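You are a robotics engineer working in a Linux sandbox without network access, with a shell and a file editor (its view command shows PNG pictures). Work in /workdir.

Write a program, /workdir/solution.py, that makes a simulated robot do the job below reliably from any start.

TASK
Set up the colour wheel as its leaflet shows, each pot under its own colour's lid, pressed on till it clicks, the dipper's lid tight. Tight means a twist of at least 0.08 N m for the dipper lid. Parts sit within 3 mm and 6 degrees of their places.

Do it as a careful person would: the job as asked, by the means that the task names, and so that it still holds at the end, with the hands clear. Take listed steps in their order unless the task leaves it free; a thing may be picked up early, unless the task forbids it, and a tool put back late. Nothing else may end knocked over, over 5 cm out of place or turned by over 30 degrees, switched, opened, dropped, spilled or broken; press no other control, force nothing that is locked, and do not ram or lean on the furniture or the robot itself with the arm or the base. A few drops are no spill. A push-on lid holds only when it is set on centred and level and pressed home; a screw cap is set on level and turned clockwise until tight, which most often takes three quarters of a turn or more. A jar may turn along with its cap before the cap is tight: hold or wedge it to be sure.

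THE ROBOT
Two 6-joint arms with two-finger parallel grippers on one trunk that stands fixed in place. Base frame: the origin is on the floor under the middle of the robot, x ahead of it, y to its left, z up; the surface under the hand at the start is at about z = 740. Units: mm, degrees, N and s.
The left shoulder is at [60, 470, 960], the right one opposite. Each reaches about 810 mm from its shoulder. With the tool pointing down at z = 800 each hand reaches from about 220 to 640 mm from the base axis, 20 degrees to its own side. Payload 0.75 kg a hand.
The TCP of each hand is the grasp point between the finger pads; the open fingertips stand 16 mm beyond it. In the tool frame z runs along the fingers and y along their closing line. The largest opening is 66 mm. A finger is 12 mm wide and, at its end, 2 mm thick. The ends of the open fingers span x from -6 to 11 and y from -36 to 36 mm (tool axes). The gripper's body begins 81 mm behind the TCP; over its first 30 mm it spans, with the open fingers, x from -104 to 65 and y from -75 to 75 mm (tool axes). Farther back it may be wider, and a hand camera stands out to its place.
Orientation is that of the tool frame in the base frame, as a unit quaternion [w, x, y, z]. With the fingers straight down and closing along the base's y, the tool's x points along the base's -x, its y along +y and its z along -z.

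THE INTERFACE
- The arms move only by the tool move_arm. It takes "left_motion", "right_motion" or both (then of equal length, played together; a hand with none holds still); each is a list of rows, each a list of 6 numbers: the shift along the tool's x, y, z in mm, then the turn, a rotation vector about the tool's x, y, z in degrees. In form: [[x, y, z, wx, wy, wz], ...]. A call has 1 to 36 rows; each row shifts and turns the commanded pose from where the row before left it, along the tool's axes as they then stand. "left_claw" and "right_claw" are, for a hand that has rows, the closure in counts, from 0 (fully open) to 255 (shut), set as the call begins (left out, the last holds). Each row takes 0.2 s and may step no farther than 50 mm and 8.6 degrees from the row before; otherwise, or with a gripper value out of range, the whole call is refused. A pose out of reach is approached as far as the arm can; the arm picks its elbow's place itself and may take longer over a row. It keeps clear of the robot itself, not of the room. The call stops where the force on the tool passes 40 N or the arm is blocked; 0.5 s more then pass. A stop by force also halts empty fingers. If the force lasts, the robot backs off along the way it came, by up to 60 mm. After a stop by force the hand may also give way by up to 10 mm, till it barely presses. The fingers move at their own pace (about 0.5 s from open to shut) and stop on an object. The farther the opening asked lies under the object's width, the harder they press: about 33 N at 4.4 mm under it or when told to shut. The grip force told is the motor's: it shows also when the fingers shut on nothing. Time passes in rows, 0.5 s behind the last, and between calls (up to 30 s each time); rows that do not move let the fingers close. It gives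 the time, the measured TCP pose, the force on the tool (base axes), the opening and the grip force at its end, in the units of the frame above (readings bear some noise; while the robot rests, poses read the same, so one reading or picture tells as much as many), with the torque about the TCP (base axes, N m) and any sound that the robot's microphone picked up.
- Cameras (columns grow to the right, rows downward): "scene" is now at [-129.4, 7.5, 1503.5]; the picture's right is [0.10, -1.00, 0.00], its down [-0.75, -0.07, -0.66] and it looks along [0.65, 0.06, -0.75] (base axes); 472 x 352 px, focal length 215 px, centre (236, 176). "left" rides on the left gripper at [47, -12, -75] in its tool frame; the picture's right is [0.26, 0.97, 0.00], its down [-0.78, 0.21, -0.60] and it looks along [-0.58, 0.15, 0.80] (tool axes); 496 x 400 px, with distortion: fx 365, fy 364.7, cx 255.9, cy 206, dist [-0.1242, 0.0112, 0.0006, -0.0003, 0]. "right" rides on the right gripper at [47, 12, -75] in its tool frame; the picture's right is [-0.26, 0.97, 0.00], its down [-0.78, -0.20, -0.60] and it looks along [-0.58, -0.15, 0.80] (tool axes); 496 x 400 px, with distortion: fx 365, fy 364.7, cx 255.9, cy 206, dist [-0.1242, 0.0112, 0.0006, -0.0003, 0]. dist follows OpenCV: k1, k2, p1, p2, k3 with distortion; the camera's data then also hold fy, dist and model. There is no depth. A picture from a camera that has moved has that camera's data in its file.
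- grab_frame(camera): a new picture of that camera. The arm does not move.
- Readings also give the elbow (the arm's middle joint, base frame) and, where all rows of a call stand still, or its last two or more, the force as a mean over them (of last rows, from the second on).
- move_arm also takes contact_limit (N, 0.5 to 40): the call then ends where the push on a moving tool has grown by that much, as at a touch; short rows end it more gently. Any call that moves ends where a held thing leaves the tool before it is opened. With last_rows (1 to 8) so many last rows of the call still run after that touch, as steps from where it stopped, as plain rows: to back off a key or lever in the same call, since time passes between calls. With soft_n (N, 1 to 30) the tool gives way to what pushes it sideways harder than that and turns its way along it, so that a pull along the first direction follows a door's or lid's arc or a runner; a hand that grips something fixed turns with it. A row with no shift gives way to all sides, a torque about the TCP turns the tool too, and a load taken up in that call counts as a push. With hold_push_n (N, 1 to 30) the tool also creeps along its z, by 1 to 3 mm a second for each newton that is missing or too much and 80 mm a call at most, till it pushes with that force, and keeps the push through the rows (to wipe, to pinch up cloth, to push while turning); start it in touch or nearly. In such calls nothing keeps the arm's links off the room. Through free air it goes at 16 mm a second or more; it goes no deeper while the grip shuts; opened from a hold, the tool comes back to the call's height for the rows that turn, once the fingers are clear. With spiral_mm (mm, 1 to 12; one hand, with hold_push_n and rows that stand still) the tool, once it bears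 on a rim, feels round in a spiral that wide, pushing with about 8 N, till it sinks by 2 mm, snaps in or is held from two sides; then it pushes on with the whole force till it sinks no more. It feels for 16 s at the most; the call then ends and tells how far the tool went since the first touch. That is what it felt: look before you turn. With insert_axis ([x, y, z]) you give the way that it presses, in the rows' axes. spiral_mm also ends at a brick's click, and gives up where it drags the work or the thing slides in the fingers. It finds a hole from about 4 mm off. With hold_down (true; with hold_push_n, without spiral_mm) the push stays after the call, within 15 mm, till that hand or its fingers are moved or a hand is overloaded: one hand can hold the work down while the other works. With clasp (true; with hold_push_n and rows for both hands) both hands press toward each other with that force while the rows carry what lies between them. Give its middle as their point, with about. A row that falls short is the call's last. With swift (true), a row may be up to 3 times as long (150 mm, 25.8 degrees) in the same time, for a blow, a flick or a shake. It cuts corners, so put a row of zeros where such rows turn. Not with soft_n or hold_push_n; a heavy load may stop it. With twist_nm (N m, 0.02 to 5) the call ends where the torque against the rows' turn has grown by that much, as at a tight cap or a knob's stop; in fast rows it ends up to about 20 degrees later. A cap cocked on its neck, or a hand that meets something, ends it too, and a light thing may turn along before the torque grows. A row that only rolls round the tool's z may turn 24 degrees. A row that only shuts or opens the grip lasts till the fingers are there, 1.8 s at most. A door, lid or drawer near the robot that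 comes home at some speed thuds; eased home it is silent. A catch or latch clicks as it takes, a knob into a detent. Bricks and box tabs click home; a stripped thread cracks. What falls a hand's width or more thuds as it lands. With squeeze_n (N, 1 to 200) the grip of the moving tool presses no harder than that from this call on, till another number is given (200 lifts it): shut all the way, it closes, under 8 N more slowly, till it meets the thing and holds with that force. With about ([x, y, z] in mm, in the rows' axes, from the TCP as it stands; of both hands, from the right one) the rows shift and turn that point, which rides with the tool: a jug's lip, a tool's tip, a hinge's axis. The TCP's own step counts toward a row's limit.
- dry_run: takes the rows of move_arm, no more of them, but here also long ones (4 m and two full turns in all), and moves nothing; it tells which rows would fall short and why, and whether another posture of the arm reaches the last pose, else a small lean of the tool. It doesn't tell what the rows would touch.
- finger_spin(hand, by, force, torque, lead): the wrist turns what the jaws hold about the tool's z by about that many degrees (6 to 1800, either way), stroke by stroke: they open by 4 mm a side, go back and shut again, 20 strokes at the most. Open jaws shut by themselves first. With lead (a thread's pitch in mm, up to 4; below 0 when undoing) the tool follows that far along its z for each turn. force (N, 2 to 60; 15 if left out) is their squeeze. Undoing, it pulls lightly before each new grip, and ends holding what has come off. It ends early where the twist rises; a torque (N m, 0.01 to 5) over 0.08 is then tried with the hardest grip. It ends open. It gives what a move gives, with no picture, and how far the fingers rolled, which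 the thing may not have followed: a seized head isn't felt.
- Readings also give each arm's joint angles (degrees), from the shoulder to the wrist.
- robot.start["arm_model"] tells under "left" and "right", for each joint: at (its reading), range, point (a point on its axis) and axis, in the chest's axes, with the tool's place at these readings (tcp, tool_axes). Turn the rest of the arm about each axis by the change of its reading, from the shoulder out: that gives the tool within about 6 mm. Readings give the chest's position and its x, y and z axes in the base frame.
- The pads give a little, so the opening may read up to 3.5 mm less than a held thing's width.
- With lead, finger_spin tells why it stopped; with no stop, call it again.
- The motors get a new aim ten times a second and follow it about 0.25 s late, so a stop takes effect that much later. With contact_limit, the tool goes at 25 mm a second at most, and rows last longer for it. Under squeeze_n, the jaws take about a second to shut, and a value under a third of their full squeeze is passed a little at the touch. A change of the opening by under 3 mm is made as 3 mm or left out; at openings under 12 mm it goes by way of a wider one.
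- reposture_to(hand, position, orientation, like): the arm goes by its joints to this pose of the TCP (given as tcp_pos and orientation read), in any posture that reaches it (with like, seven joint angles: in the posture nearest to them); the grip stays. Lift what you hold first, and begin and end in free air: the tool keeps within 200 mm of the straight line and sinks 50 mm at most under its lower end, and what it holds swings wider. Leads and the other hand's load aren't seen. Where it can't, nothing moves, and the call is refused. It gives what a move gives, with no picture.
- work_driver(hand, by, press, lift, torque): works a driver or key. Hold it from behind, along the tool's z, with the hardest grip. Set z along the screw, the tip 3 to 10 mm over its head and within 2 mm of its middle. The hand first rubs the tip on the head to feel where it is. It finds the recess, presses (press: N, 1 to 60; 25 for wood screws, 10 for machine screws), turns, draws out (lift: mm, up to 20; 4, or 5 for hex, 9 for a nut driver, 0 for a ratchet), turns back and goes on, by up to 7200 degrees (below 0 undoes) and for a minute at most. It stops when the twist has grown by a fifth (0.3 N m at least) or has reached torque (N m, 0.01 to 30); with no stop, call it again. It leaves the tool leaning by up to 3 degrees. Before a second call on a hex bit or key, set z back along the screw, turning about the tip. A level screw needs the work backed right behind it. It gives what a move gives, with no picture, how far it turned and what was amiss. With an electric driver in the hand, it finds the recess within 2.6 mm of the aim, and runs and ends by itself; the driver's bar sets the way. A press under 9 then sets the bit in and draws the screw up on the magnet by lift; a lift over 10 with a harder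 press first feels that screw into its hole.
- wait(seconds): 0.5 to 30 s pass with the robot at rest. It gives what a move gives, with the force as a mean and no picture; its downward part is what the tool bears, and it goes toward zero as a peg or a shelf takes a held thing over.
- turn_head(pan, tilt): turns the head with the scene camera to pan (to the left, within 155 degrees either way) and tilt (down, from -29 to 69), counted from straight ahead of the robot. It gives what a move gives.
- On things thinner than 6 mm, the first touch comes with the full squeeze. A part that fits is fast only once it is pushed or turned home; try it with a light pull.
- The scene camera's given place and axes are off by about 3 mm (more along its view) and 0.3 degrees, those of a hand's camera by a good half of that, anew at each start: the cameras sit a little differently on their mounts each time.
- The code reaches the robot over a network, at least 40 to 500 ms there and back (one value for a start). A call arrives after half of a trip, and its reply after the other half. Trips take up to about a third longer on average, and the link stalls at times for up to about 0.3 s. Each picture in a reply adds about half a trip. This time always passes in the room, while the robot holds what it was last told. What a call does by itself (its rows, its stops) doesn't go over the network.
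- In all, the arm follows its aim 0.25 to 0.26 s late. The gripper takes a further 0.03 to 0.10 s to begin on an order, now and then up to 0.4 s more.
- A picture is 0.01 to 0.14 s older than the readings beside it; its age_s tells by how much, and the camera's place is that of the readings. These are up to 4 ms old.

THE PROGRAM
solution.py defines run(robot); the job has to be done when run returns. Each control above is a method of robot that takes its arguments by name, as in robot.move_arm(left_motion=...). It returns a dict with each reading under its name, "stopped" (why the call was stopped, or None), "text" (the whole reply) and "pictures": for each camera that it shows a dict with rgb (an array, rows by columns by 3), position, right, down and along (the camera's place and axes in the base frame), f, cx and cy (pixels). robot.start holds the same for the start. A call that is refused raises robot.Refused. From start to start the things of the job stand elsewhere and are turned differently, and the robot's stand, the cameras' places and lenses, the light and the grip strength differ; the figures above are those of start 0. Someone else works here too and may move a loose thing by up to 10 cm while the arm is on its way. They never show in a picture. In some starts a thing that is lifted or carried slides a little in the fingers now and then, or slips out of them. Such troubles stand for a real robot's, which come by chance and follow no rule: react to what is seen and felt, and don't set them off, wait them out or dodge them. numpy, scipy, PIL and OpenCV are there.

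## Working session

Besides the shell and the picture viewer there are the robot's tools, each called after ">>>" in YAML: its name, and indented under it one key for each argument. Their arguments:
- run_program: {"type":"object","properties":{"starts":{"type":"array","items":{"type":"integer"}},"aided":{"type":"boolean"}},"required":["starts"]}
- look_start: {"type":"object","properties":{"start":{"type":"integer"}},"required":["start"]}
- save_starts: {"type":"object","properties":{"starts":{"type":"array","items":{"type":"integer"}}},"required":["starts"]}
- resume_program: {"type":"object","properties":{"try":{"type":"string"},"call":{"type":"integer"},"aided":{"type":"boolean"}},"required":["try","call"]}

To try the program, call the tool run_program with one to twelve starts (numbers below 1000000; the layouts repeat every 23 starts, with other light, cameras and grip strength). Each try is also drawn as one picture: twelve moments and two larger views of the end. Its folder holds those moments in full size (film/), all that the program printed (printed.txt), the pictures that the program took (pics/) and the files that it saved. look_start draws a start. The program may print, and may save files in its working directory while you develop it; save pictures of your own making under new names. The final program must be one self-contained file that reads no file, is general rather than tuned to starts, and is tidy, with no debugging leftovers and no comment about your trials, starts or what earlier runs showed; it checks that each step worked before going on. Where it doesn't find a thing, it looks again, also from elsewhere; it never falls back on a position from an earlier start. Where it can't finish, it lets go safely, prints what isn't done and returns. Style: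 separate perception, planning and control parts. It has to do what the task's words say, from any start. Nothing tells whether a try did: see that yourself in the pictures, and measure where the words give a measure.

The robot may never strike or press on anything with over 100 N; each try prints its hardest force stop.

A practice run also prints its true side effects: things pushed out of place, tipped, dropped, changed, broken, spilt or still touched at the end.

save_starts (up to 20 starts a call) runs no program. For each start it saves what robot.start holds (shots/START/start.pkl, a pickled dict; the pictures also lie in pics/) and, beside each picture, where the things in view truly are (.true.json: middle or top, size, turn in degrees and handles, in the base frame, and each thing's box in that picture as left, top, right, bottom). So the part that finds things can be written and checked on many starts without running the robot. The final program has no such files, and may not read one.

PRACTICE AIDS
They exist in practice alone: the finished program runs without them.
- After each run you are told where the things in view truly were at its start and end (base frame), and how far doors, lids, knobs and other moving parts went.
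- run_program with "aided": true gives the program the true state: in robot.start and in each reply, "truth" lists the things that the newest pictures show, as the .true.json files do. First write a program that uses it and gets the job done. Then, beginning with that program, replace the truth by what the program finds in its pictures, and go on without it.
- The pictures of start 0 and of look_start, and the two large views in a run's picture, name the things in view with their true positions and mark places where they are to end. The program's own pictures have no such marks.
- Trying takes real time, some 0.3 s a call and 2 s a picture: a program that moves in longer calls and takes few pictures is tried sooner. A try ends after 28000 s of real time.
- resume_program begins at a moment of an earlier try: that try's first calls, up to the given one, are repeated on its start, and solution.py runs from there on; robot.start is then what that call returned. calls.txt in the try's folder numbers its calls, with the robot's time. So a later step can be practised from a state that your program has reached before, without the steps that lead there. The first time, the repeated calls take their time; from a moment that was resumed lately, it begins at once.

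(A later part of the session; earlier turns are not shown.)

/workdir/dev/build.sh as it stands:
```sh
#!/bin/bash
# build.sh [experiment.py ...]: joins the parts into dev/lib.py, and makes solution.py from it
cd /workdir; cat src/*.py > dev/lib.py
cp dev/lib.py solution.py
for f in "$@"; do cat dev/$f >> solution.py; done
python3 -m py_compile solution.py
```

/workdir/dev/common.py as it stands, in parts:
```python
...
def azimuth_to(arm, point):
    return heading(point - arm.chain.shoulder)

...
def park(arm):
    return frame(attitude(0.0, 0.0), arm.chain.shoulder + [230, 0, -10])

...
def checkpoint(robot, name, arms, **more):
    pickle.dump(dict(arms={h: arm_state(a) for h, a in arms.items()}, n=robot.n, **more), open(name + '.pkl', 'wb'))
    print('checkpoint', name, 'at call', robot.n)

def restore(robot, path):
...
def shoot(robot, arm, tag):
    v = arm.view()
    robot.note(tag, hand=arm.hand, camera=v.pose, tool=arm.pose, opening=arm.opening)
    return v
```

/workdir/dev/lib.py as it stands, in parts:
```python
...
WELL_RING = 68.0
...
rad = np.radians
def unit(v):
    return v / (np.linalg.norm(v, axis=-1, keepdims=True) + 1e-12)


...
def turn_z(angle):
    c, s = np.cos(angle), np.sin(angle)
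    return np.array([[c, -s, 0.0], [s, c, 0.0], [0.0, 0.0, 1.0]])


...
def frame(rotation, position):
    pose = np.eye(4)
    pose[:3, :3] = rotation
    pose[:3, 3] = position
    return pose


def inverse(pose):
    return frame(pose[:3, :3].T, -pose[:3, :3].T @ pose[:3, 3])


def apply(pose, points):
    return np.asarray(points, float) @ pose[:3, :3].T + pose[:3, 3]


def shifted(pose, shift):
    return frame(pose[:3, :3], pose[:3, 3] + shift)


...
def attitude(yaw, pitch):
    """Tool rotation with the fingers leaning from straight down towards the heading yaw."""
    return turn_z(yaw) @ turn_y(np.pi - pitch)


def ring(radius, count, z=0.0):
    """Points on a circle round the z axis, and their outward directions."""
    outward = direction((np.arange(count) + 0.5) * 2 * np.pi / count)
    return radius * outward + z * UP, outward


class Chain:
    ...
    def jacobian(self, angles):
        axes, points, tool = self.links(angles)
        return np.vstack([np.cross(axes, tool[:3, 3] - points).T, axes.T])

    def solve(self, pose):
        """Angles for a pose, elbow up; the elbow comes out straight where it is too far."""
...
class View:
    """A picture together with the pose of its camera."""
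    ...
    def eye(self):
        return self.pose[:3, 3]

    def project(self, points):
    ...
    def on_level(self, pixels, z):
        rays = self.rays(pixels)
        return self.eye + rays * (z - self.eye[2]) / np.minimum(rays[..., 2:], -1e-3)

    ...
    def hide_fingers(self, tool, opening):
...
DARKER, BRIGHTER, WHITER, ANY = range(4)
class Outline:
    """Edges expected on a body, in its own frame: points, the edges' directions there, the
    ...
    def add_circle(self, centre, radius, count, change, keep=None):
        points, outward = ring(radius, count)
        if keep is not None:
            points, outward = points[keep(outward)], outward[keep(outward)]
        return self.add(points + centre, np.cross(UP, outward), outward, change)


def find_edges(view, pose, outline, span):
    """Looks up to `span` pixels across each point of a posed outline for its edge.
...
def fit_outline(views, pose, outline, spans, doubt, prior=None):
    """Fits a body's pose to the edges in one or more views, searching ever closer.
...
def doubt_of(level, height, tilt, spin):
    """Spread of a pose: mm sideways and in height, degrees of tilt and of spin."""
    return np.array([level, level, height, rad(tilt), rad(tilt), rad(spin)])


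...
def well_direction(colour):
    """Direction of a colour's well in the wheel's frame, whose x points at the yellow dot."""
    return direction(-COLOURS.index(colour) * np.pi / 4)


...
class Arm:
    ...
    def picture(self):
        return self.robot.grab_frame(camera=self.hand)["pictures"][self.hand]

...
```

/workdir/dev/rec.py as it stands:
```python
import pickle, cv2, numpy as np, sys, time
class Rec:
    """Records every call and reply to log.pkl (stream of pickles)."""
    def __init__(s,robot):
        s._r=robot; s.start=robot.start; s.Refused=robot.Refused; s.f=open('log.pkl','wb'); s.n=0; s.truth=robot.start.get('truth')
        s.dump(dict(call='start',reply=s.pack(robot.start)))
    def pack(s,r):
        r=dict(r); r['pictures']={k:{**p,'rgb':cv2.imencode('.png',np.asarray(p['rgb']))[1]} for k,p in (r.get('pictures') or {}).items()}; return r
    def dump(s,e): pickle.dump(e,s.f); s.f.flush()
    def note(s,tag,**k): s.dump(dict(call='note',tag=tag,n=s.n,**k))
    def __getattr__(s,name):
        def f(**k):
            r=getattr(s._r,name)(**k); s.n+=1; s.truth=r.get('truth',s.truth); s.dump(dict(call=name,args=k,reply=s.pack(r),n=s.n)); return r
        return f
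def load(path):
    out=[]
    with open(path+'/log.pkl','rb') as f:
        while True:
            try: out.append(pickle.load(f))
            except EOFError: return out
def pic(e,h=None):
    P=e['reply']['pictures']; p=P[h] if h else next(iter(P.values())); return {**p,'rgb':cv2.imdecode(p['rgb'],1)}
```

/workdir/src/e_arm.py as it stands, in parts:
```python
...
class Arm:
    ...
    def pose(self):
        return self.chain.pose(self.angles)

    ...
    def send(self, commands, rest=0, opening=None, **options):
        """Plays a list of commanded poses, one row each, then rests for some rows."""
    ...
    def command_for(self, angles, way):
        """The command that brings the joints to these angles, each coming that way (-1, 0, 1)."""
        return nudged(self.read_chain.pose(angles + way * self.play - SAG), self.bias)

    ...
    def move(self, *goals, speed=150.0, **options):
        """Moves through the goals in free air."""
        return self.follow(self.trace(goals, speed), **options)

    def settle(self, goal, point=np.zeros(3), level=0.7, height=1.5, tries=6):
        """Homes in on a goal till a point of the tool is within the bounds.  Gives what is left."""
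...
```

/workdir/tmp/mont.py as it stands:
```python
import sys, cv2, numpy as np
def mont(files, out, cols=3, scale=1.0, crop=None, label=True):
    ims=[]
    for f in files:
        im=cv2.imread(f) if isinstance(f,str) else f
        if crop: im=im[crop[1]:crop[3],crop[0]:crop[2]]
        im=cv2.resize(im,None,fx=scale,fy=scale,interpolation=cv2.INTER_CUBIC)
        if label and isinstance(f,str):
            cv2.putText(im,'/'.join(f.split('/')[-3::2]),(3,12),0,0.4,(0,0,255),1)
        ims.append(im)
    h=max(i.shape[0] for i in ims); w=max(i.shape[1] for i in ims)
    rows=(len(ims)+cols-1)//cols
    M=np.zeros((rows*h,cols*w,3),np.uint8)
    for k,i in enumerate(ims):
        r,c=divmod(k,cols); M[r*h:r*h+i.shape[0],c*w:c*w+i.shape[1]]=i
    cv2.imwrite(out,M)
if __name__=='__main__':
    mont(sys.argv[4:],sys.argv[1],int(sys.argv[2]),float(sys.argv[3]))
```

View /workdir/tmp/a.png

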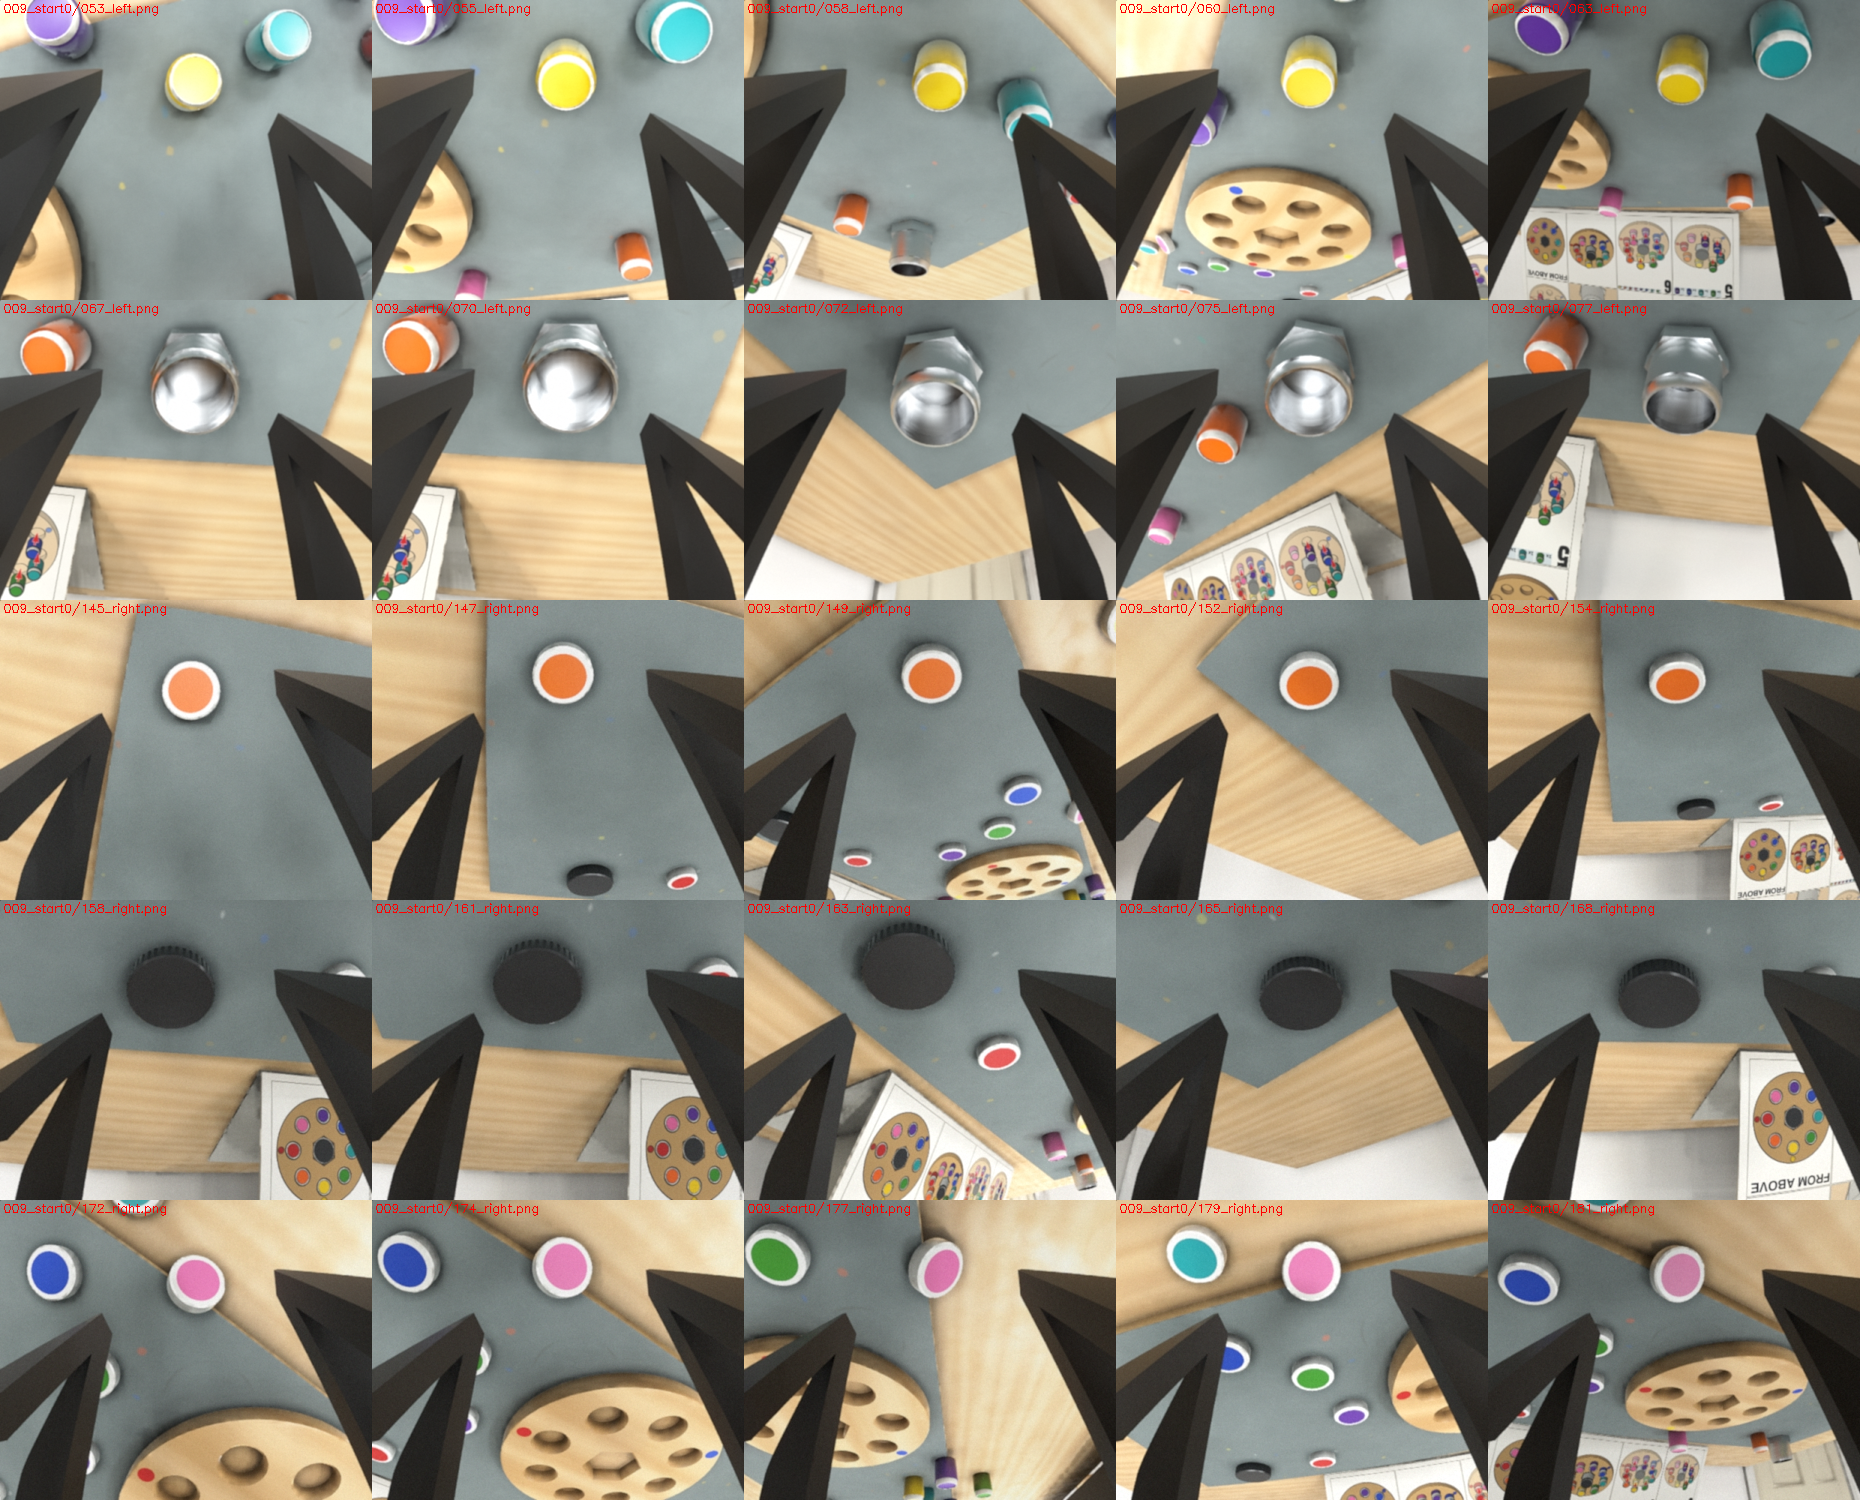

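```bash
cd /workdir && cat > tmp/v.py <<'EOF'
import sys; sys.path.insert(0,'dev'); sys.path.insert(0,'tmp')
from lib import *
from rec import load,pic
from mont import mont
np.set_printoptions(precision=2,suppress=True,linewidth=220)
def shots(run):
    L=load(run); out=[]
    for p,e in zip(L,L[1:]):
        if e['call']=='note' and 'camera' in e and p['call']=='grab_frame':
            v=View(pic(p),e['camera']); v.tag=e['tag']; v.n=e['n']; v.note=e; v.truth=p['reply'].get('truth')
            if 'tool' in e: v.hide_fingers(e['tool'],e['opening']); v.tool=e['tool']
            out.append(v)
    return out
def crop(v,centre,half=70,scale=3,lines=(),label=None):
    c=np.round(v.project(np.array(centre,float)[None])[0]).astype(int)
    im=cv2.copyMakeBorder(v.image[...,::-1].astype(np.uint8),500,500,500,500,0)
    c=np.clip(c,-300,700)
    im=im[500+c[1]-half:500+c[1]+half,500+c[0]-half:500+c[0]+half]
    im=cv2.resize(im,None,fx=scale,fy=scale,interpolation=cv2.INTER_CUBIC)
    for pts in lines:
        for p in (v.project(pts)-c+half+0.5)*scale-0.5: cv2.circle(im,tuple(np.round(p*16).astype(int)),10,(0,0,255),-1,cv2.LINE_AA,4)
    if label: cv2.putText(im,label,(3,14),0,0.5,(0,0,255),1)
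    return im
EOF
cat > tmp/d1.py <<'EOF'
from v import *
V=shots('runs/009_start0')
C=dict(pot=(450,260,775),dipper=(639,360,780),lid=(443,-296,760),cap=(650,-220,762))
ims=[crop(v,C[v.tag],half={'pot':62,'lid':62}.get(v.tag,93),scale={'pot':3,'lid':3}.get(v.tag,2)) for v in V if v.tag in C]
mont(ims,'tmp/a.png',5)
EOF
python3 tmp/d1.py
```

```text
(no output)
```

View /workdir/tmp/a.png

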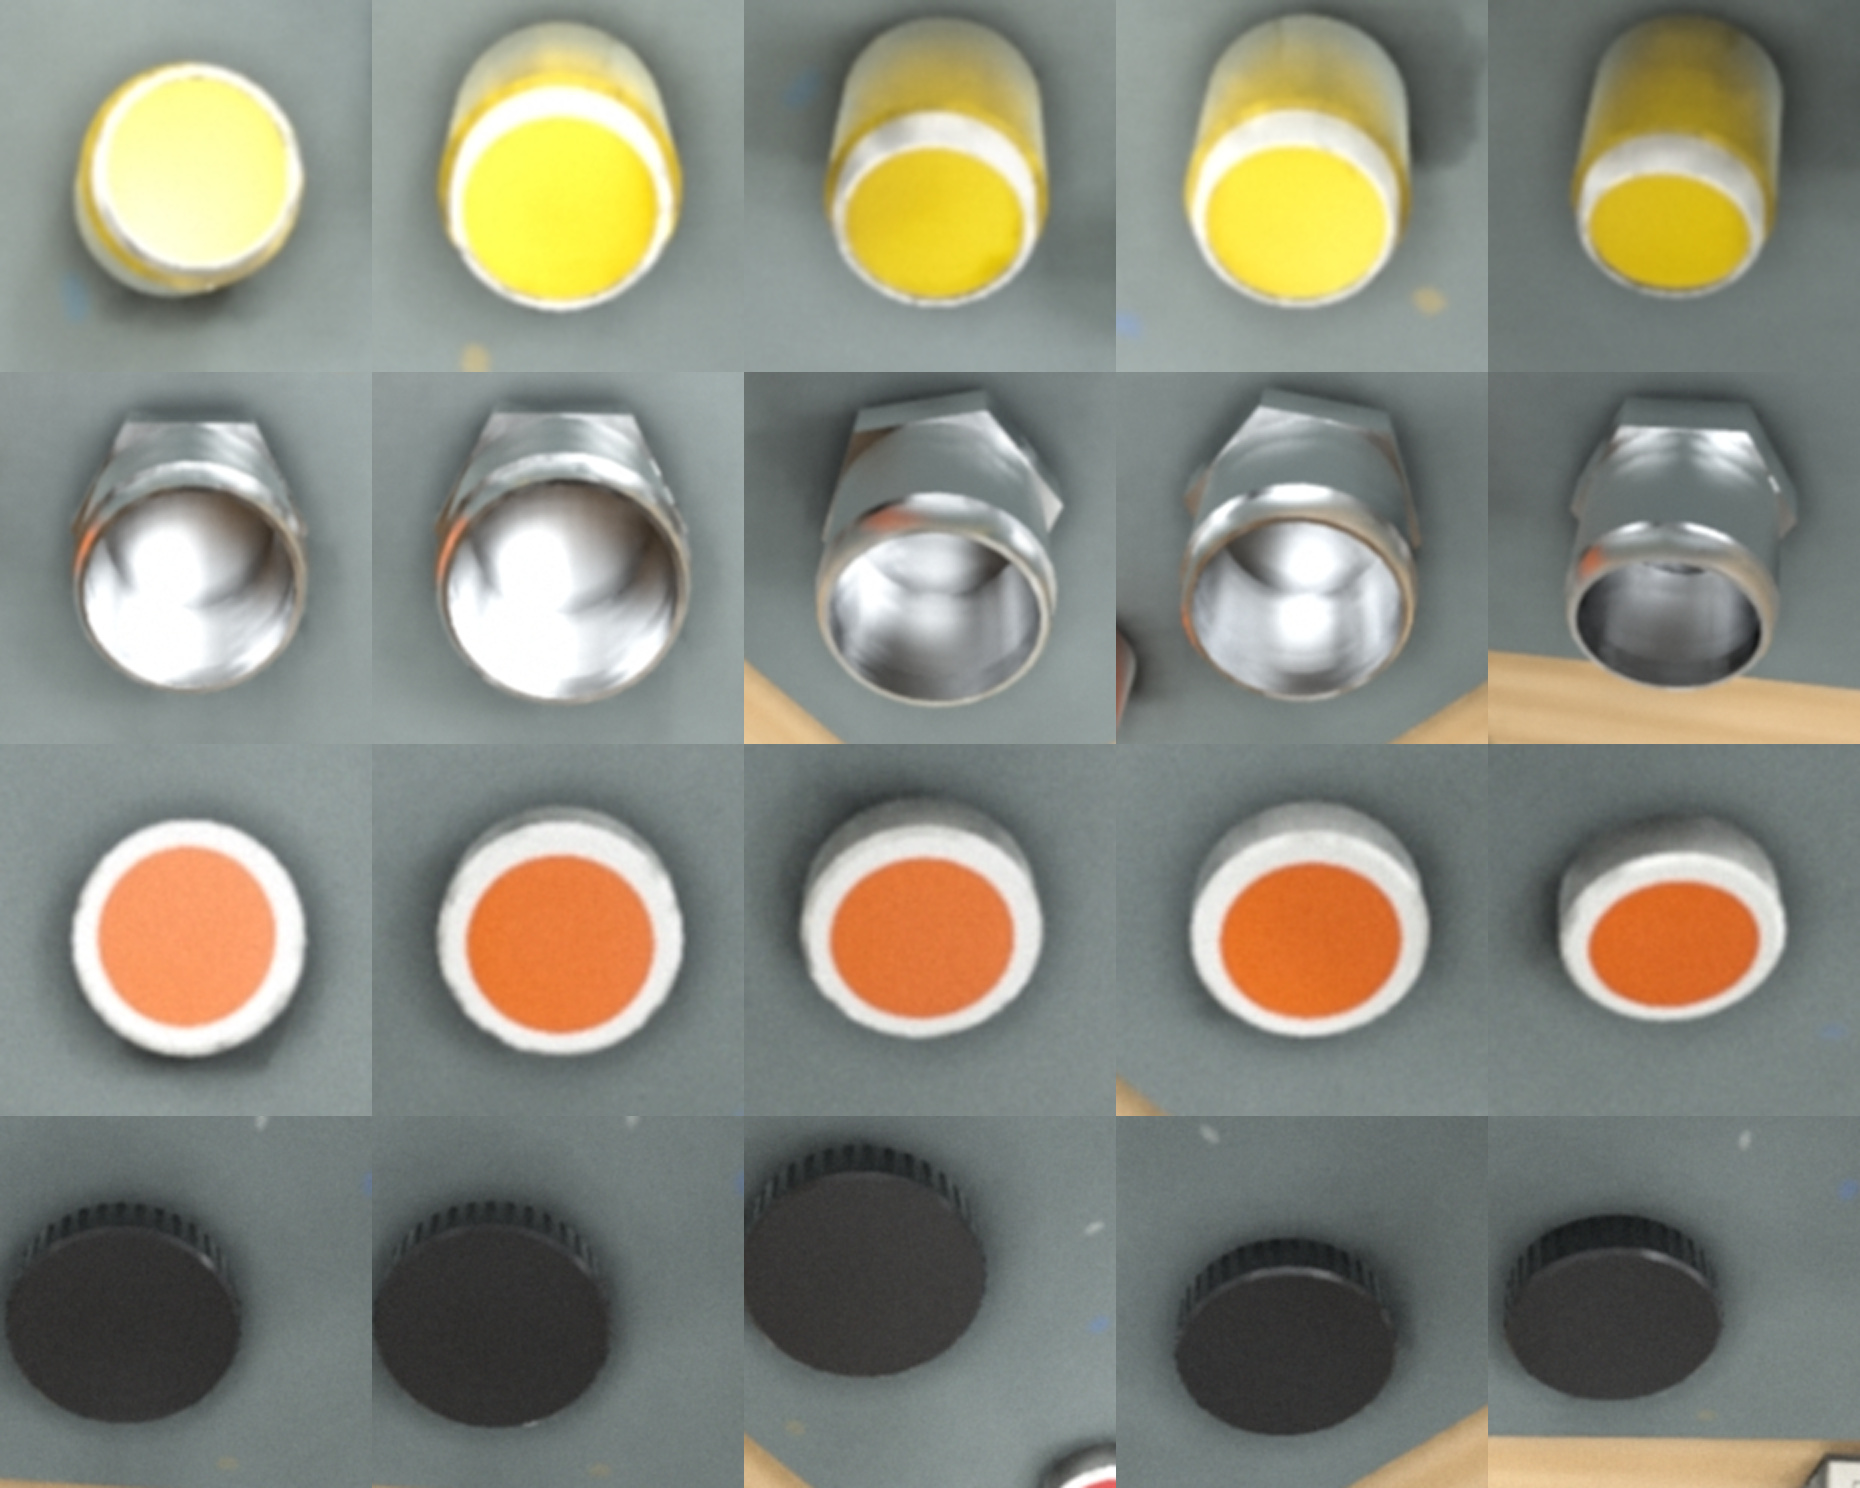

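```bash
cd /workdir && cat > tmp/d2.py <<'EOF'
from v import *
V=shots('runs/009_start0')
def fitc(views,c,R,change,side=None,free=(0,1,2,3),spans=(8,5,3,2,2)):
    x=np.r_[c,R].astype(float); free=list(free)
    for span in spans:
        obs=[]
        for v in views:
            toward=unit((v.eye-x[:3])*[1,1,0])
            keep=None if side is None else (lambda o: side*(o@toward)>0.25)
            o=Outline().add_circle(0.0,x[3],60,change,keep)
            px,n,iv,f=find_edges(v,frame(np.eye(3),x[:3]),o,span)
            obs.append((v,o.points[f]/x[3],px[f],n[f]))
        def res(y):
            z=x.copy(); z[free]=y
            return np.concatenate([((v.project(z[:3]+z[3]*u)-px)*n).sum(1) for v,u,px,n in obs])
        r=least_squares(res,x[free],loss='cauchy',f_scale=max(.5,span/4)); x[free]=r.x
    return x,np.median(np.abs(r.fun)),len(r.fun)
if __name__=='__main__':
    P=[v for v in V if v.tag=='pot']; Ld=[v for v in V if v.tag=='lid']; D=[v for v in V if v.tag=='dipper']; Cp=[v for v in V if v.tag=='cap']
    x,*r=fitc(P,(450,260,786),12,WHITER); print('pot colour',x,r)
    print('pot outer',*fitc(P,x[:3],13.5,DARKER,-1,(2,3),(3,2,2)))
    print('pot neck base',*fitc(P[1:],x[:3]-[0,0,5],14,DARKER,1,(2,3),(4,2,2)))
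    print('pot bottom',*fitc(P[1:],x[:3]-[0,0,33],15,DARKER,1,(2,3),(4,2,2)))
    for v in P: print('  single',fitc([v],x[:3],x[3],WHITER,None,(0,1,2),(2,2))[0]-x)
    x,*r=fitc(Ld,(443,-296,762),12.5,WHITER); print('lid colour',x,r)
    print('lid outer',*fitc(Ld,x[:3],16,DARKER,None,(2,3),(3,2,2)))
    print('lid bottom',*fitc(Ld[1:],x[:3]-[0,0,10],16.5,DARKER,1,(2,3),(4,2,2)))
    for v in Ld: print('  single',fitc([v],x[:3],x[3],WHITER,None,(0,1,2),(2,2))[0]-x)
    x,*r=fitc(D,(639,360,801),19,ANY); print('dipper rim',x,r)
    xd=x
    for R in (17.5,18.5,19.5,20.5): print(R,*fitc(D,x[:3],R,ANY,None,(0,1,2,3),(2,2,2)))
    g=Cp[3].on_level(Cp[3].project(np.array([[650,-220,762.]]))+[0,23],763)[0]
    x,*r=fitc(Cp,g,22,BRIGHTER,-1,spans=(20,14,8,5,3,2)); print('cap top',x,r)
    print('cap bottom',*fitc(Cp,np.r_[x[:2],752],22,BRIGHTER,1,(2,3),(6,4,2,2)))
    ims=[crop(v,xd[:3]-[0,0,20],93,3,[ring(xd[3],60)[0]+xd[:3],ring(26.56,6)[0]@turn_z(rad(64)).T+[*xd[:2],752],ring(26.56,6)[0]@turn_z(rad(64)).T+[*xd[:2],764],ring(21.5,40)[0]+[*xd[:2],795]]) for v in D[2:]]
    ims+=[crop(v,x[:3],93,3,[ring(x[3],60)[0]+x[:3],ring(x[3],60)[0]+[*x[:2],752]]) for v in Cp[2:]]
    mont(ims,'tmp/a.png',3)
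EOF
python3 tmp/d2.py
```

```text
pot colour [448.95 260.27 786.09  11.56] [np.float64(0.24954708129327507), 300]
pot outer [448.95 260.27 786.    13.21] 0.27185310164098475 126
pot neck base [448.95 260.27 780.    13.4 ] 0.2117140119332523 101
pot bottom [448.95 260.27 754.49  14.82] 0.3411413824146559 101
  single [-0.22  0.06 -0.33  0.  ]
  single [-0.24  0.    0.59  0.  ]
  single [ 0.18 -0.   -0.17  0.  ]
  single [0.09 0.36 0.08 0.  ]
  single [ 0.9  -0.32 -0.89  0.  ]
lid colour [ 444.46 -295.82  761.82   12.58] [np.float64(0.227432085162924), 300]
lid outer [ 444.46 -295.82  760.57   16.51] 0.2653427759339856 298
lid bottom [ 444.46 -295.82  752.26   16.4 ] 0.27933541632592485 88
  single [-0.61 -0.04  0.22  0.  ]
  single [-0.05  0.07  0.23  0.  ]
  single [ 0.03 -0.13  0.08  0.  ]
  single [ 0.11 -0.02 -0.36  0.  ]
  single [ 0.5  -0.09 -0.31  0.  ]
dipper rim [637.87 360.51 801.93  19.1 ] [np.float64(0.44832217860810164), 268]
17.5 [637.99 360.37 801.26  17.09] 0.6894396923390791 144
18.5 [637.87 360.51 801.93  19.1 ] 0.4574838241960831 267
19.5 [637.87 360.51 801.93  19.1 ] 0.45384614921669075 268
20.5 [637.82 360.55 801.98  20.41] 0.4798999445979062 235
cap top [ 658.39 -232.18  763.95   23.91] [np.float64(0.23546708990947854), 125]
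cap bottom [ 658.39 -232.18  752.85   24.11] 0.4518641592760345 111
```

View /workdir/tmp/a.png

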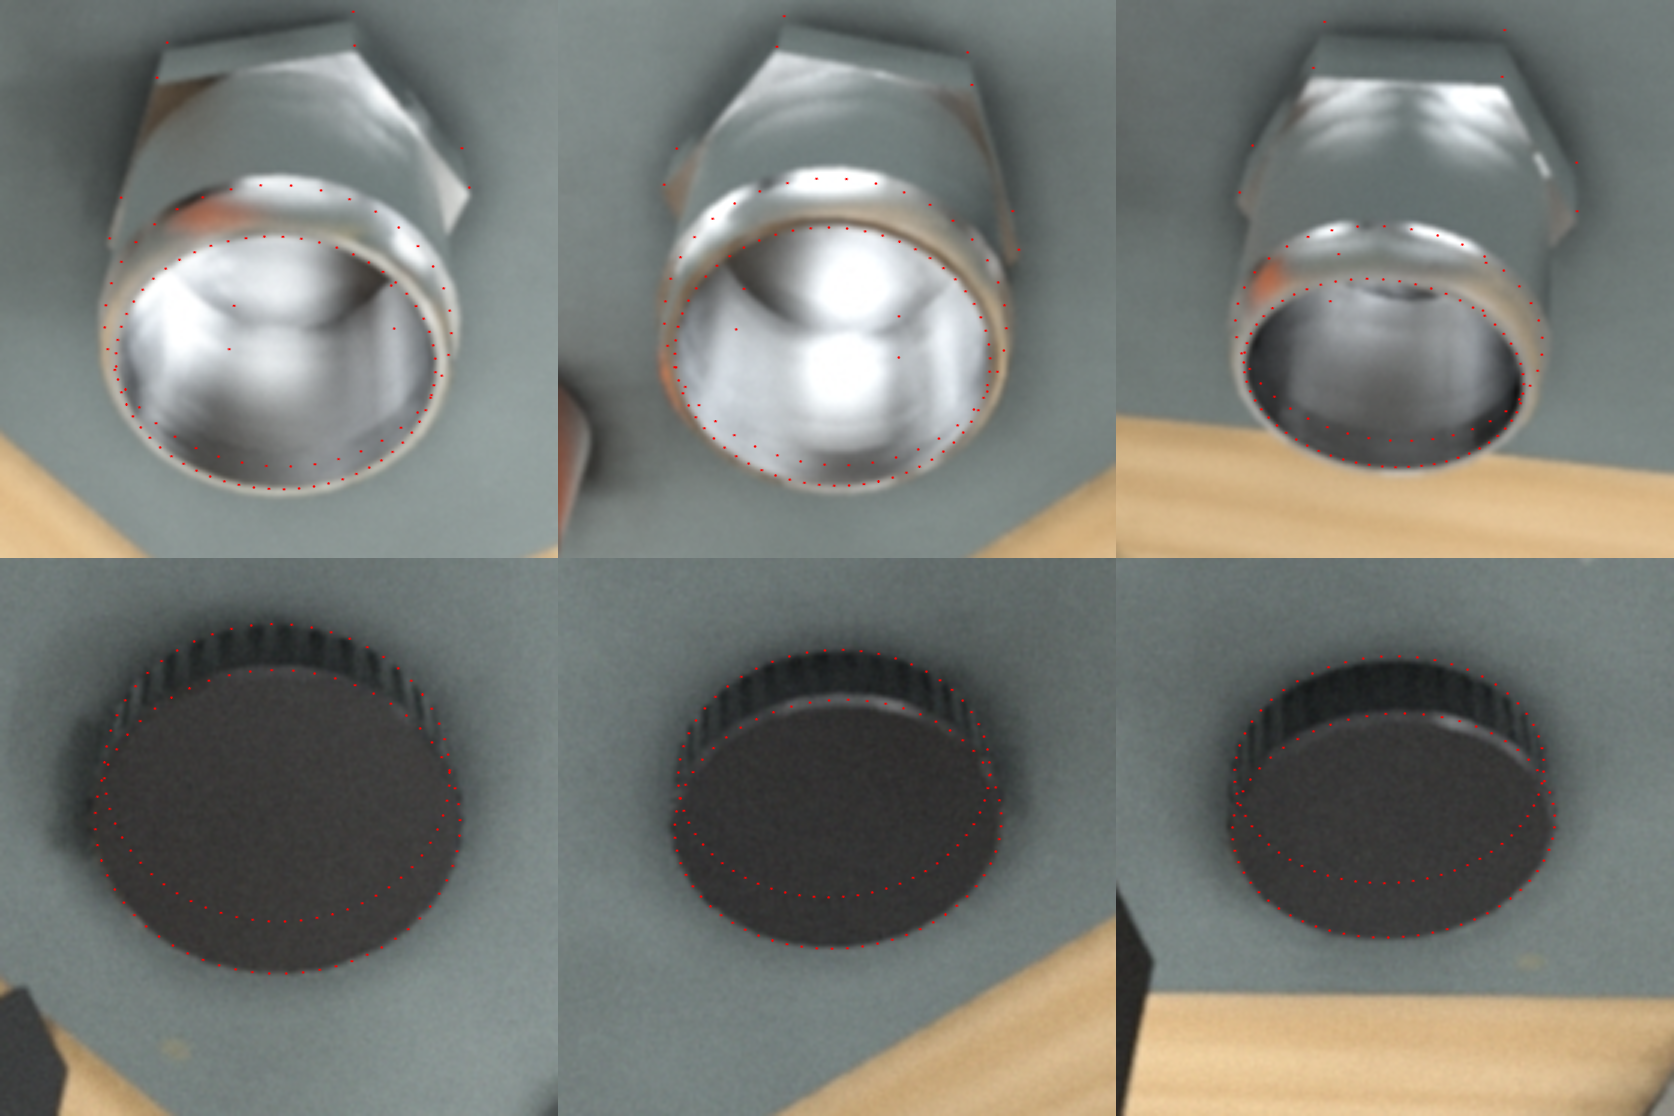

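```bash
cd /workdir && cat >> dev/common.py <<'EOF'

TIP = np.array([3.2, 0.0, 16.5])
KJ = np.array([26., 140., 125., 6., 30., 6.]) * 1000

def grasp_pose(arm, point, pitch, yaw=0.0):
    r = attitude(azimuth_to(arm, point) + yaw, pitch)
    return frame(r, point - r @ TIP)

def back(pose, d):
    return shifted(pose, -d * pose[:3, 2])

def disc(view, pose, radius, doubt, spans=(10, 6, 3, 2), change=WHITER):
    return fit_outline([view], pose, Outline().add_circle(0.0, radius, 48, change), spans, doubt)

def tell(arm, tag=''):
    r = arm.reply; h = arm.hand
    extra = [l for l in r['text'].split('\n') if not l.startswith(('left_', 'right_', 't:', 'chest', 'head'))]
    print(tag, 'n', arm.robot.n, 'tip', apply(arm.pose, TIP).round(1), 'F', r[h + '_force'], 'M', r[h + '_moment'], 'w', arm.opening, r[h + '_gripper_force'], r['stopped'] or '', *extra)

def torques(arm):
    r = arm.reply; h = arm.hand
    return arm.read_chain.jacobian(arm.angles).T @ np.r_[r[h + '_force'], np.array(r[h + '_moment']) * 1000] / 1000

def push_command(arm, angles, force, way=np.array([0, 1, 0, 0, 0, 0.])):
    J = arm.chain.jacobian(angles)
    lev = J[:3] + np.cross(J[3:].T, arm.chain.pose(angles)[:3, :3] @ TIP).T
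    return arm.command_for(angles + lev.T @ np.asarray(force, float) / KJ, way)

def true_of(robot, name):
    t = robot.truth
    t = t if isinstance(t, list) else [e for v in t.values() if isinstance(v, list) for e in v]
    return [(e['centre'], e['tilt']) for e in t if e['name'] == name]
EOF
cat > dev/x_c1.py <<'EOF'

def run(robot):
    robot = Rec(robot)
    arms, s = restore(robot, '009_start0/cal'); wheel = s['wheel']
    L, R = arms['left'], arms['right']
    # stiffness
    g = grasp_pose(L, np.array([560, 200, 755.]), rad(20))
    L.move(shifted(g, [0, 0, 80]), g, opening=0)
    tell(L, 'above')
    for k in range(4):
        g = shifted(g, [0, 0, -2]); L.move(g, speed=20, learn=False); tell(L, 'down')
    q0 = L.angles.copy()
    for F in ((0, 0, -5), (0, 0, -10), (0, 0, -15), (0, 0, -20), (0, 0, -25), (4, 4, -25), (-4, -4, -25), (4, -4, -25), (-4, 4, -25), (0, 0, -10), (0, 0, 0)):
        L.send([push_command(L, q0, F)], rest=2); tell(L, str(F))
        print('    tau', torques(L), 'lag', np.degrees(L.read_chain.solve(L.command) - L.angles), 'dq', np.degrees(L.angles - q0))
    L.move(shifted(g, [0, 0, 80]), opening=66)
    # pot
    pitch = rad(18)
    top = frame(np.eye(3), [399, 198, 786])
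    L.move(back(grasp_pose(L, top[:3, 3] - [0, 0, 14], pitch), 60))
    f = disc(shoot(robot, L, 'pot'), top, 11.6, doubt_of(4, 0.7, 0.5, 0.01)); top = f.pose; print('pot', top[:3, 3], f.matched)
    g = grasp_pose(L, top[:3, 3] - [0, 0, 14], pitch)
    L.move(g, speed=80., opening=48); print(L.settle(g, TIP)); tell(L, 'at pot')
    f = disc(shoot(robot, L, 'pot'), top, 11.6, doubt_of(4, 3, 5, 0.01)); print('pot near', f.pose[:3, 3], f.pose[:3, 2], f.matched)
    L.send([], rest=5, opening=0); tell(L, 'shut')
    f = disc(shoot(robot, L, 'pot'), top, 11.6, doubt_of(4, 3, 5, 0.01)); print('pot shut', f.pose[:3, 3], f.pose[:3, 2], f.matched)
    held = inverse(L.pose) @ f.pose; print('held', held[:3, 3], held[:3, 2])
    L.move(shifted(g, [0, 0, 60])); tell(L, 'up')
    well = apply(wheel, WELL_RING * well_direction('purple'))
    def place_pose(arm, held, point):
        r = attitude(azimuth_to(arm, point), pitch)
        return frame(r, point - r @ held[:3, 3])
    p = place_pose(L, held, well + [0, 0, 34 + 3])
    L.move(shifted(p, [0, 0, 25]))
    v = shoot(robot, L, 'pot')
    f = disc(v, L.pose @ held, 11.6, doubt_of(4, 3, 5, 0.01)); held = inverse(L.pose) @ f.pose; print('held', held[:3, 3], held[:3, 2], f.matched)
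    for off in ((3, 0), (2, 0), (0, 2.5), (0, 0)):
        p = place_pose(L, held, well + [*off, 34 + 3])
        L.move(p, speed=60.); print('settle', off, L.settle(p, held[:3, 3]))
        for dz in (4, 8, 12, 16, 20):
            L.move(shifted(p, [0, 0, -dz]), speed=20., learn=False); print('   foot', (apply(L.pose @ held, [0, 0, -34]) - well).round(1), L.reply['left_force'], L.reply['stopped'])
        f = disc(shoot(robot, L, 'pot'), L.pose @ held, 11.6, doubt_of(4, 3, 5, 0.01)); held = inverse(L.pose) @ f.pose; print('held', held[:3, 3], held[:3, 2], f.matched, true_of(robot, 'purple paint pot'))
    L.send([], rest=3, opening=42); tell(L, 'open')
    L.move(back(L.pose, 60), speed=80.)
    f = disc(shoot(robot, L, 'pot'), f.pose, 11.6, doubt_of(4, 3, 5, 0.01)); print('placed', f.pose[:3, 3] - well, f.pose[:3, 2], true_of(robot, 'purple paint pot'))
    L.move(shifted(L.pose, [0, 0, 60]), park(L), speed=220.)
    checkpoint(robot, 'pot', arms, wheel=wheel, pot=f.pose)
EOF
dev/build.sh common.py x_c1.py
```

```text
(no output)
```

>>> resume_program:
  try: "009_start0"
  call: 40
  aided: true

```text
start 0: the program ran to its end; ended at 137 s after 70 calls; force stops 5, the hardest at 49 N; side effects: none; picture: runs/010_start0/film.png
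truly, at the start (base frame, mm): colour wheel disc middle [510.0, 60.0, 760.0], turned -90.0 degrees; yellow paint pot middle [450.0, 260.0, 769.0], turned -123.0 degrees; orange paint pot middle [628.0, 281.0, 769.0], turned -147.0 degrees; red paint pot middle [454.0, 404.0, 769.0], turned -104.0 degrees; pink paint pot middle [653.0, 107.0, 769.0], turned -71.0 degrees; purple paint pot middle [399.0, 198.0, 769.0], turned -167.0 degrees; blue paint pot middle [400.0, 396.0, 769.0], turned 170.0 degrees; teal paint pot middle [438.0, 317.0, 769.0], turned 11.0 degrees; green paint pot middle [344.0, 302.0, 757.0], turned 43.0 degrees; water dipper middle [639.0, 360.0, 777.0], turned 64.0 degrees; yellow pot lid middle [326.0, -266.0, 745.0], turned -18.0 degrees; orange pot lid middle [443.0, -296.0, 757.0], turned 68.0 degrees; red pot lid middle [645.0, -132.0, 757.0], turned -36.0 degrees; pink pot lid middle [388.0, -81.0, 753.0], turned 71.0 degrees; purple pot lid middle [542.0, -81.0, 757.0], turned 103.0 degrees; blue pot lid middle [433.0, -156.0, 757.0], turned -90.0 degrees
truly, at the end (base frame, mm): colour wheel disc middle [510.0, 60.0, 760.0], turned -90.0 degrees; yellow paint pot middle [450.0, 260.0, 769.0], turned -123.0 degrees; orange paint pot middle [628.0, 281.0, 769.0], turned -147.0 degrees; red paint pot middle [454.0, 404.0, 769.0], turned -104.0 degrees; pink paint pot middle [653.0, 107.0, 769.0], turned -71.0 degrees; purple paint pot middle [443.0, 60.0, 774.0], turned -173.0 degrees; blue paint pot middle [400.0, 396.0, 769.0], turned 170.0 degrees; teal paint pot middle [438.0, 317.0, 769.0], turned 11.0 degrees; green paint pot middle [344.0, 302.0, 757.0], turned 43.0 degrees; water dipper middle [639.0, 360.0, 777.0],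 turned 64.0 degrees; yellow pot lid middle [326.0, -266.0, 745.0], turned -18.0 degrees; orange pot lid middle [443.0, -296.0, 757.0], turned 68.0 degrees; red pot lid middle [645.0, -132.0, 757.0], turned -36.0 degrees; pink pot lid middle [388.0, -81.0, 753.0], turned 71.0 degrees; purple pot lid middle [542.0, -81.0, 757.0], turned 103.0 degrees; blue pot lid middle [433.0, -156.0, 757.0], turned -90.0 degrees
24 785.85] 48
[ 0.26 -0.05  0.16]
at pot n 63 tip [398.2 198.3 771.7] F [0.8, -0.6, -0.8] M [0.03, -0.02, -0.01] w 47.9 0.1  left joints allow a turn about the tool's z of: [180.0, -170.0] stops so far: 5, the hardest at 49 N
pot near [397.76 198.89 786.18] [-0.    0.01  1.  ] 48
shut n 65 tip [398.  197.1 771.9] F [0.3, 0.4, -0.5] M [-0.07, -0.05, -0.01] w 28.1 33.6  left joints allow a turn about the tool's z of: [180.0, -170.0] stops so far: 5, the hardest at 49 N
pot shut [397.25 197.33 786.48] [-0.02  0.01  1.  ] 41
held [-0.65 -0.1   2.46] [-0.29  0.01 -0.96]
up n 67 tip [398.8 197.4 831.8] F [-0.2, -1.1, -3.0] M [-0.03, -0.04, 0.02] w 28.1 33.2  left joints allow a turn about the tool's z of: [170.0, -170.0] stops so far: 5, the hardest at 49 N
held [-0.68 -0.01  2.54] [-0.3  -0.   -0.95] 35
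settle (3, 0) [-0.38 -0.59  0.03]
   foot [ 4.3 -0.1  0.1] [0.3, -0.6, 1.9] None
   foot [ 5.5 -1.9 -0. ] [-0.4, 1.6, 5.4] None
   foot [ 7.1 -3.4 -0.1] [0.3, -0.3, 12.1] None
   foot [ 8.  -4.4  0.1] [-3.4, 4.2, 12.8] None
   foot [ 9.8 -5.6 -0.1] [-2.8, 3.5, 13.2] None
held [-0.75 -0.14  2.39] [-0.29  0.01 -0.96] 38 [([451.0, 54.0, 786.0], 2)]
settle (2, 0) [-0.24  0.04 -0.32]
   foot [ 3.7 -1.   0.8] [-3.8, 3.5, 1.4] None
   foot [ 4.4 -1.9  0.2] [-4.8, 4.1, 5.1] None
   foot [ 6.3 -4.1  0.1] [-0.6, 0.7, 9.0] None
   foot [ 7.5 -5.3  0. ] [-2.2, 2.4, 10.9] None
   foot [ 9.2 -7.  -0. ] [-1.0, 2.1, 12.9] None
held [-1.26 -0.12  2.81] [-0.31 -0.   -0.95] 41 [([451.0, 53.0, 786.0], 1)]
settle (0, 2.5) [-0.03 -0.29 -0.13]
   foot [-0.3  3.6 -0.5] [-2.9, 4.2, 1.2] None
   foot [-0.2  1.5 -2.7] [-2.5, 0.3, 2.7] None
   foot [ 0.4  0.6 -6.5] [-0.6, 0.0, 1.3] None
   foot [  0.2   0.7 -11.2] [0.0, -0.9, 1.9] None
   foot [  0.3   0.6 -12. ] [-2.9, 2.3, 5.8] None
held [-1.02 -0.16  2.45] [-0.32 -0.   -0.95] 40 [([442.0, 60.0, 774.0], 2)]
settle (0, 0) [ 0.03 -0.46 -0.39]
   foot [ 1.7 -0.6  2.1] [0.0, -0.2, 0.5] None
   foot [ 0.9 -1.3 -1.4] [-1.9, 1.1, 6.7] None
   foot [ 1.1 -1.4 -1.8] [-7.0, 7.5, 14.0] None
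   foot [ 0.6 -0.2 -3.5] [-7.5, 6.5, 14.4] None
   foot [  0.6   0.7 -11.9] [-8.2, 9.9, 10.0] None
held [-1.   -0.15  2.4 ] [-0.33 -0.   -0.95] 40 [([443.0, 59.0, 775.0], 2)]
open n 107 tip [443.9  58.8 772.3] F [-3.0, 3.5, 2.3] M [0.07, 0.03, -0.04] w 41.4 0.1  left joints allow a turn about the tool's z of: [170.0, -170.0] stops so far: 5, the hardest at 49 N
placed [-0.27  0.48 22.63] [ 0.01 -0.01  1.  ] [([443.0, 60.0, 774.0], 0)]
checkpoint pot at call 110
```

```bash
cd /workdir && cut -c1-230 runs/010_start0/printed.txt | sed 's/left joints allow.*\]//' | head -40
```

```text
above n 41 tip [560.8 198.5 757. ] F [0.1, 0.2, 2.6] M [0.06, 0.07, 0.02] w 0.0 25.8  
down n 42 tip [559.8 197.8 753.7] F [0.0, 0.6, 2.9] M [0.03, 0.08, -0.04] w 0.0 26.3  
down n 43 tip [560.  197.8 753.7] F [-2.5, 0.2, 4.6] M [-0.1, -0.05, 0.01] w 0.0 26.2  
down n 44 tip [560.5 197.8 753.8] F [-2.8, 0.7, 6.9] M [0.07, 0.09, -0.05] w 0.0 26.3  
down n 45 tip [561.1 197.5 753.7] F [-6.1, 3.0, 9.4] M [0.14, 0.13, -0.03] w 0.0 25.7  
(0, 0, -5) n 46 tip [561.4 197.4 753.8] F [-2.7, 2.9, 13.7] M [-0.04, -0.01, 0.0] w 0.0 25.5  
    tau [ 0.71 -7.11 -2.98  0.12 -0.26 -0.01] lag [-0.13  1.39  0.99  0.57  0.21 -0.46] dq [ 0.01  0.15 -0.41  0.    0.52 -0.01]
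(0, 0, -10) n 47 tip [561.5 197.5 753.6] F [-2.5, 2.0, 20.8] M [0.01, -0.06, 0.04] w 0.0 25.8  
    tau [  0.36 -11.29  -5.45   0.06  -0.87  -0.02] lag [-0.2   2.47  1.92  0.78  0.6  -0.45] dq [ 0.07  0.24 -0.62 -0.2   0.83 -0.02]
(0, 0, -15) n 48 tip [561.5 197.7 753.6] F [5.0, -3.3, 28.0] M [0.06, 0.13, -0.01] w 0.0 25.7  
    tau [ -0.3  -16.93 -10.79  -0.07  -2.87   0.01] lag [-0.2   3.63  2.65  0.73  1.3  -0.44] dq [ 0.07  0.26 -0.63 -0.13  0.83 -0.04]
(0, 0, -20) n 49 tip [561.5 197.6 753.5] F [7.1, -3.8, 34.3] M [-0.04, -0.09, 0.02] w 0.0 26.4  
    tau [  0.05 -21.15 -13.76  -0.02  -3.93  -0.02] lag [-0.21  4.8   3.37  0.8   2.   -0.46] dq [ 0.08  0.27 -0.63 -0.19  0.82 -0.02]
(0, 0, -25) n 50 tip [560.8 195.9 753.8] F [1.6, -0.4, 0.6] M [0.04, 0.06, 0.01] w 0.0 0.1 stopped in row 3 (left hand): the force on the tool passed its limit at 41 N (the readings are from after the stop); the commanded pose is 
    tau [ 0.25 -0.57 -0.69  0.05 -0.27 -0.01] lag [-0. -0. -0. -0.  0. -0.] dq [-0.07  0.22 -0.6  -0.39  0.73  0.3 ]
(4, 4, -25) n 51 tip [562.9 205.1 753.9] F [0.7, -1.5, 0.4] M [0.08, 0.03, 0.0] w 2.7 0.1 stopped in row 5 (left hand): the force on the tool passed its limit at 48 N (the readings are from after the stop); the commanded pose is n
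    tau [-0.57 -0.42 -0.54 -0.06 -0.22  0.02] lag [ 0. -0.  0. -0.  0. -0.] dq [-0.09 -0.25  0.4   3.83  0.13 -0.2 ]
(-4, -4, -25) n 52 tip [553.  195.6 753.9] F [1.8, -0.7, 0.4] M [0.0, 0.09, 0.0] w 3.8 0.1 stopped in row 5 (left hand): the force on the tool passed its limit at 49 N (the readings are from after the stop); the commanded pose is 
    tau [ 0.15 -0.51 -0.74 -0.01 -0.31 -0.02] lag [ 0. -0.  0.  0. -0.  0.] dq [ 0.01 -0.49  0.61 -2.48  1.12 -0.23]
(4, -4, -25) n 53 tip [553.6 194.5 753.6] F [0.9, -0.8, -0.4] M [0.06, 0.05, 0.04] w 3.8 0.0 stopped in row 4 (left hand): the force on the tool passed its limit at 45 N (the readings are from after the stop); the commanded pose i
    tau [-0.11  0.07 -0.23 -0.03 -0.12 -0.03] lag [ 0. -0.  0.  0.  0. -0.] dq [-0.48 -0.3   0.29 -0.62  1.21 -0.74]
(-4, 4, -25) n 54 tip [549.8 199.3 753.4] F [1.5, -0.2, 0.7] M [0.02, 0.08, 0.02] w 3.8 0.1 stopped in row 5 (left hand): the force on the tool passed its limit at 44 N (the readings are from after the stop); the commanded pose is
    tau [ 0.33 -0.58 -0.65  0.04 -0.23 -0.03] lag [ 0.  0.  0. -0. -0.  0.] dq [-0.56 -0.8   1.09  0.76  1.8  -0.14]
(0, 0, -10) n 55 tip [551.5 199.  753.1] F [-11.9, 5.0, 25.0] M [0.09, 0.19, -0.02] w 3.8 0.5   stops so far: 5, the hardest at 49 N
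    tau [ -0.8  -11.35  -2.82  -0.16   1.07   0.02] lag [ 0.29  3.28  0.59  0.19 -0.39 -0.35] dq [-0.42 -0.56  0.71  0.4   1.82 -0.13]
(0, 0, 0) n 56 tip [558.4 195.9 753.5] F [-4.4, 0.8, 3.7] M [0.06, 0.05, 0.04] w 3.8 0.1   stops so far: 5, the hardest at 49 N
    tau [-0.77 -1.22  0.44 -0.16  0.61 -0.03] lag [ 0.19  0.6  -0.62  0.36  0.22 -0.26] dq [-0.31 -0.23  0.48  0.2  -0.19 -0.21]
pot [398.47 198.24 785.85] 48
[ 0.26 -0.05  0.16]
at pot n 63 tip [398.2 198.3 771.7] F [0.8, -0.6, -0.8] M [0.03, -0.02, -0.01] w 47.9 0.1   stops so far: 5, the hardest at 49 N
pot near [397.76 198.89 786.18] [-0.    0.01  1.  ] 48
shut n 65 tip [398.  197.1 771.9] F [0.3, 0.4, -0.5] M [-0.07, -0.05, -0.01] w 28.1 33.6   stops so far: 5, the hardest at 49 N
pot shut [397.25 197.33 786.48] [-0.02  0.01  1.  ] 41
held [-0.65 -0.1   2.46] [-0.29  0.01 -0.96]
up n 67 tip [398.8 197.4 831.8] F [-0.2, -1.1, -3.0] M [-0.03, -0.04, 0.02] w 28.1 33.2   stops so far: 5, the hardest at 49 N
held [-0.68 -0.01  2.54] [-0.3  -0.   -0.95] 35
settle (3, 0) [-0.38 -0.59  0.03]
   foot [ 4.3 -0.1  0.1] [0.3, -0.6, 1.9] None
   foot [ 5.5 -1.9 -0. ] [-0.4, 1.6, 5.4] None
   foot [ 7.1 -3.4 -0.1] [0.3, -0.3, 12.1] None
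```

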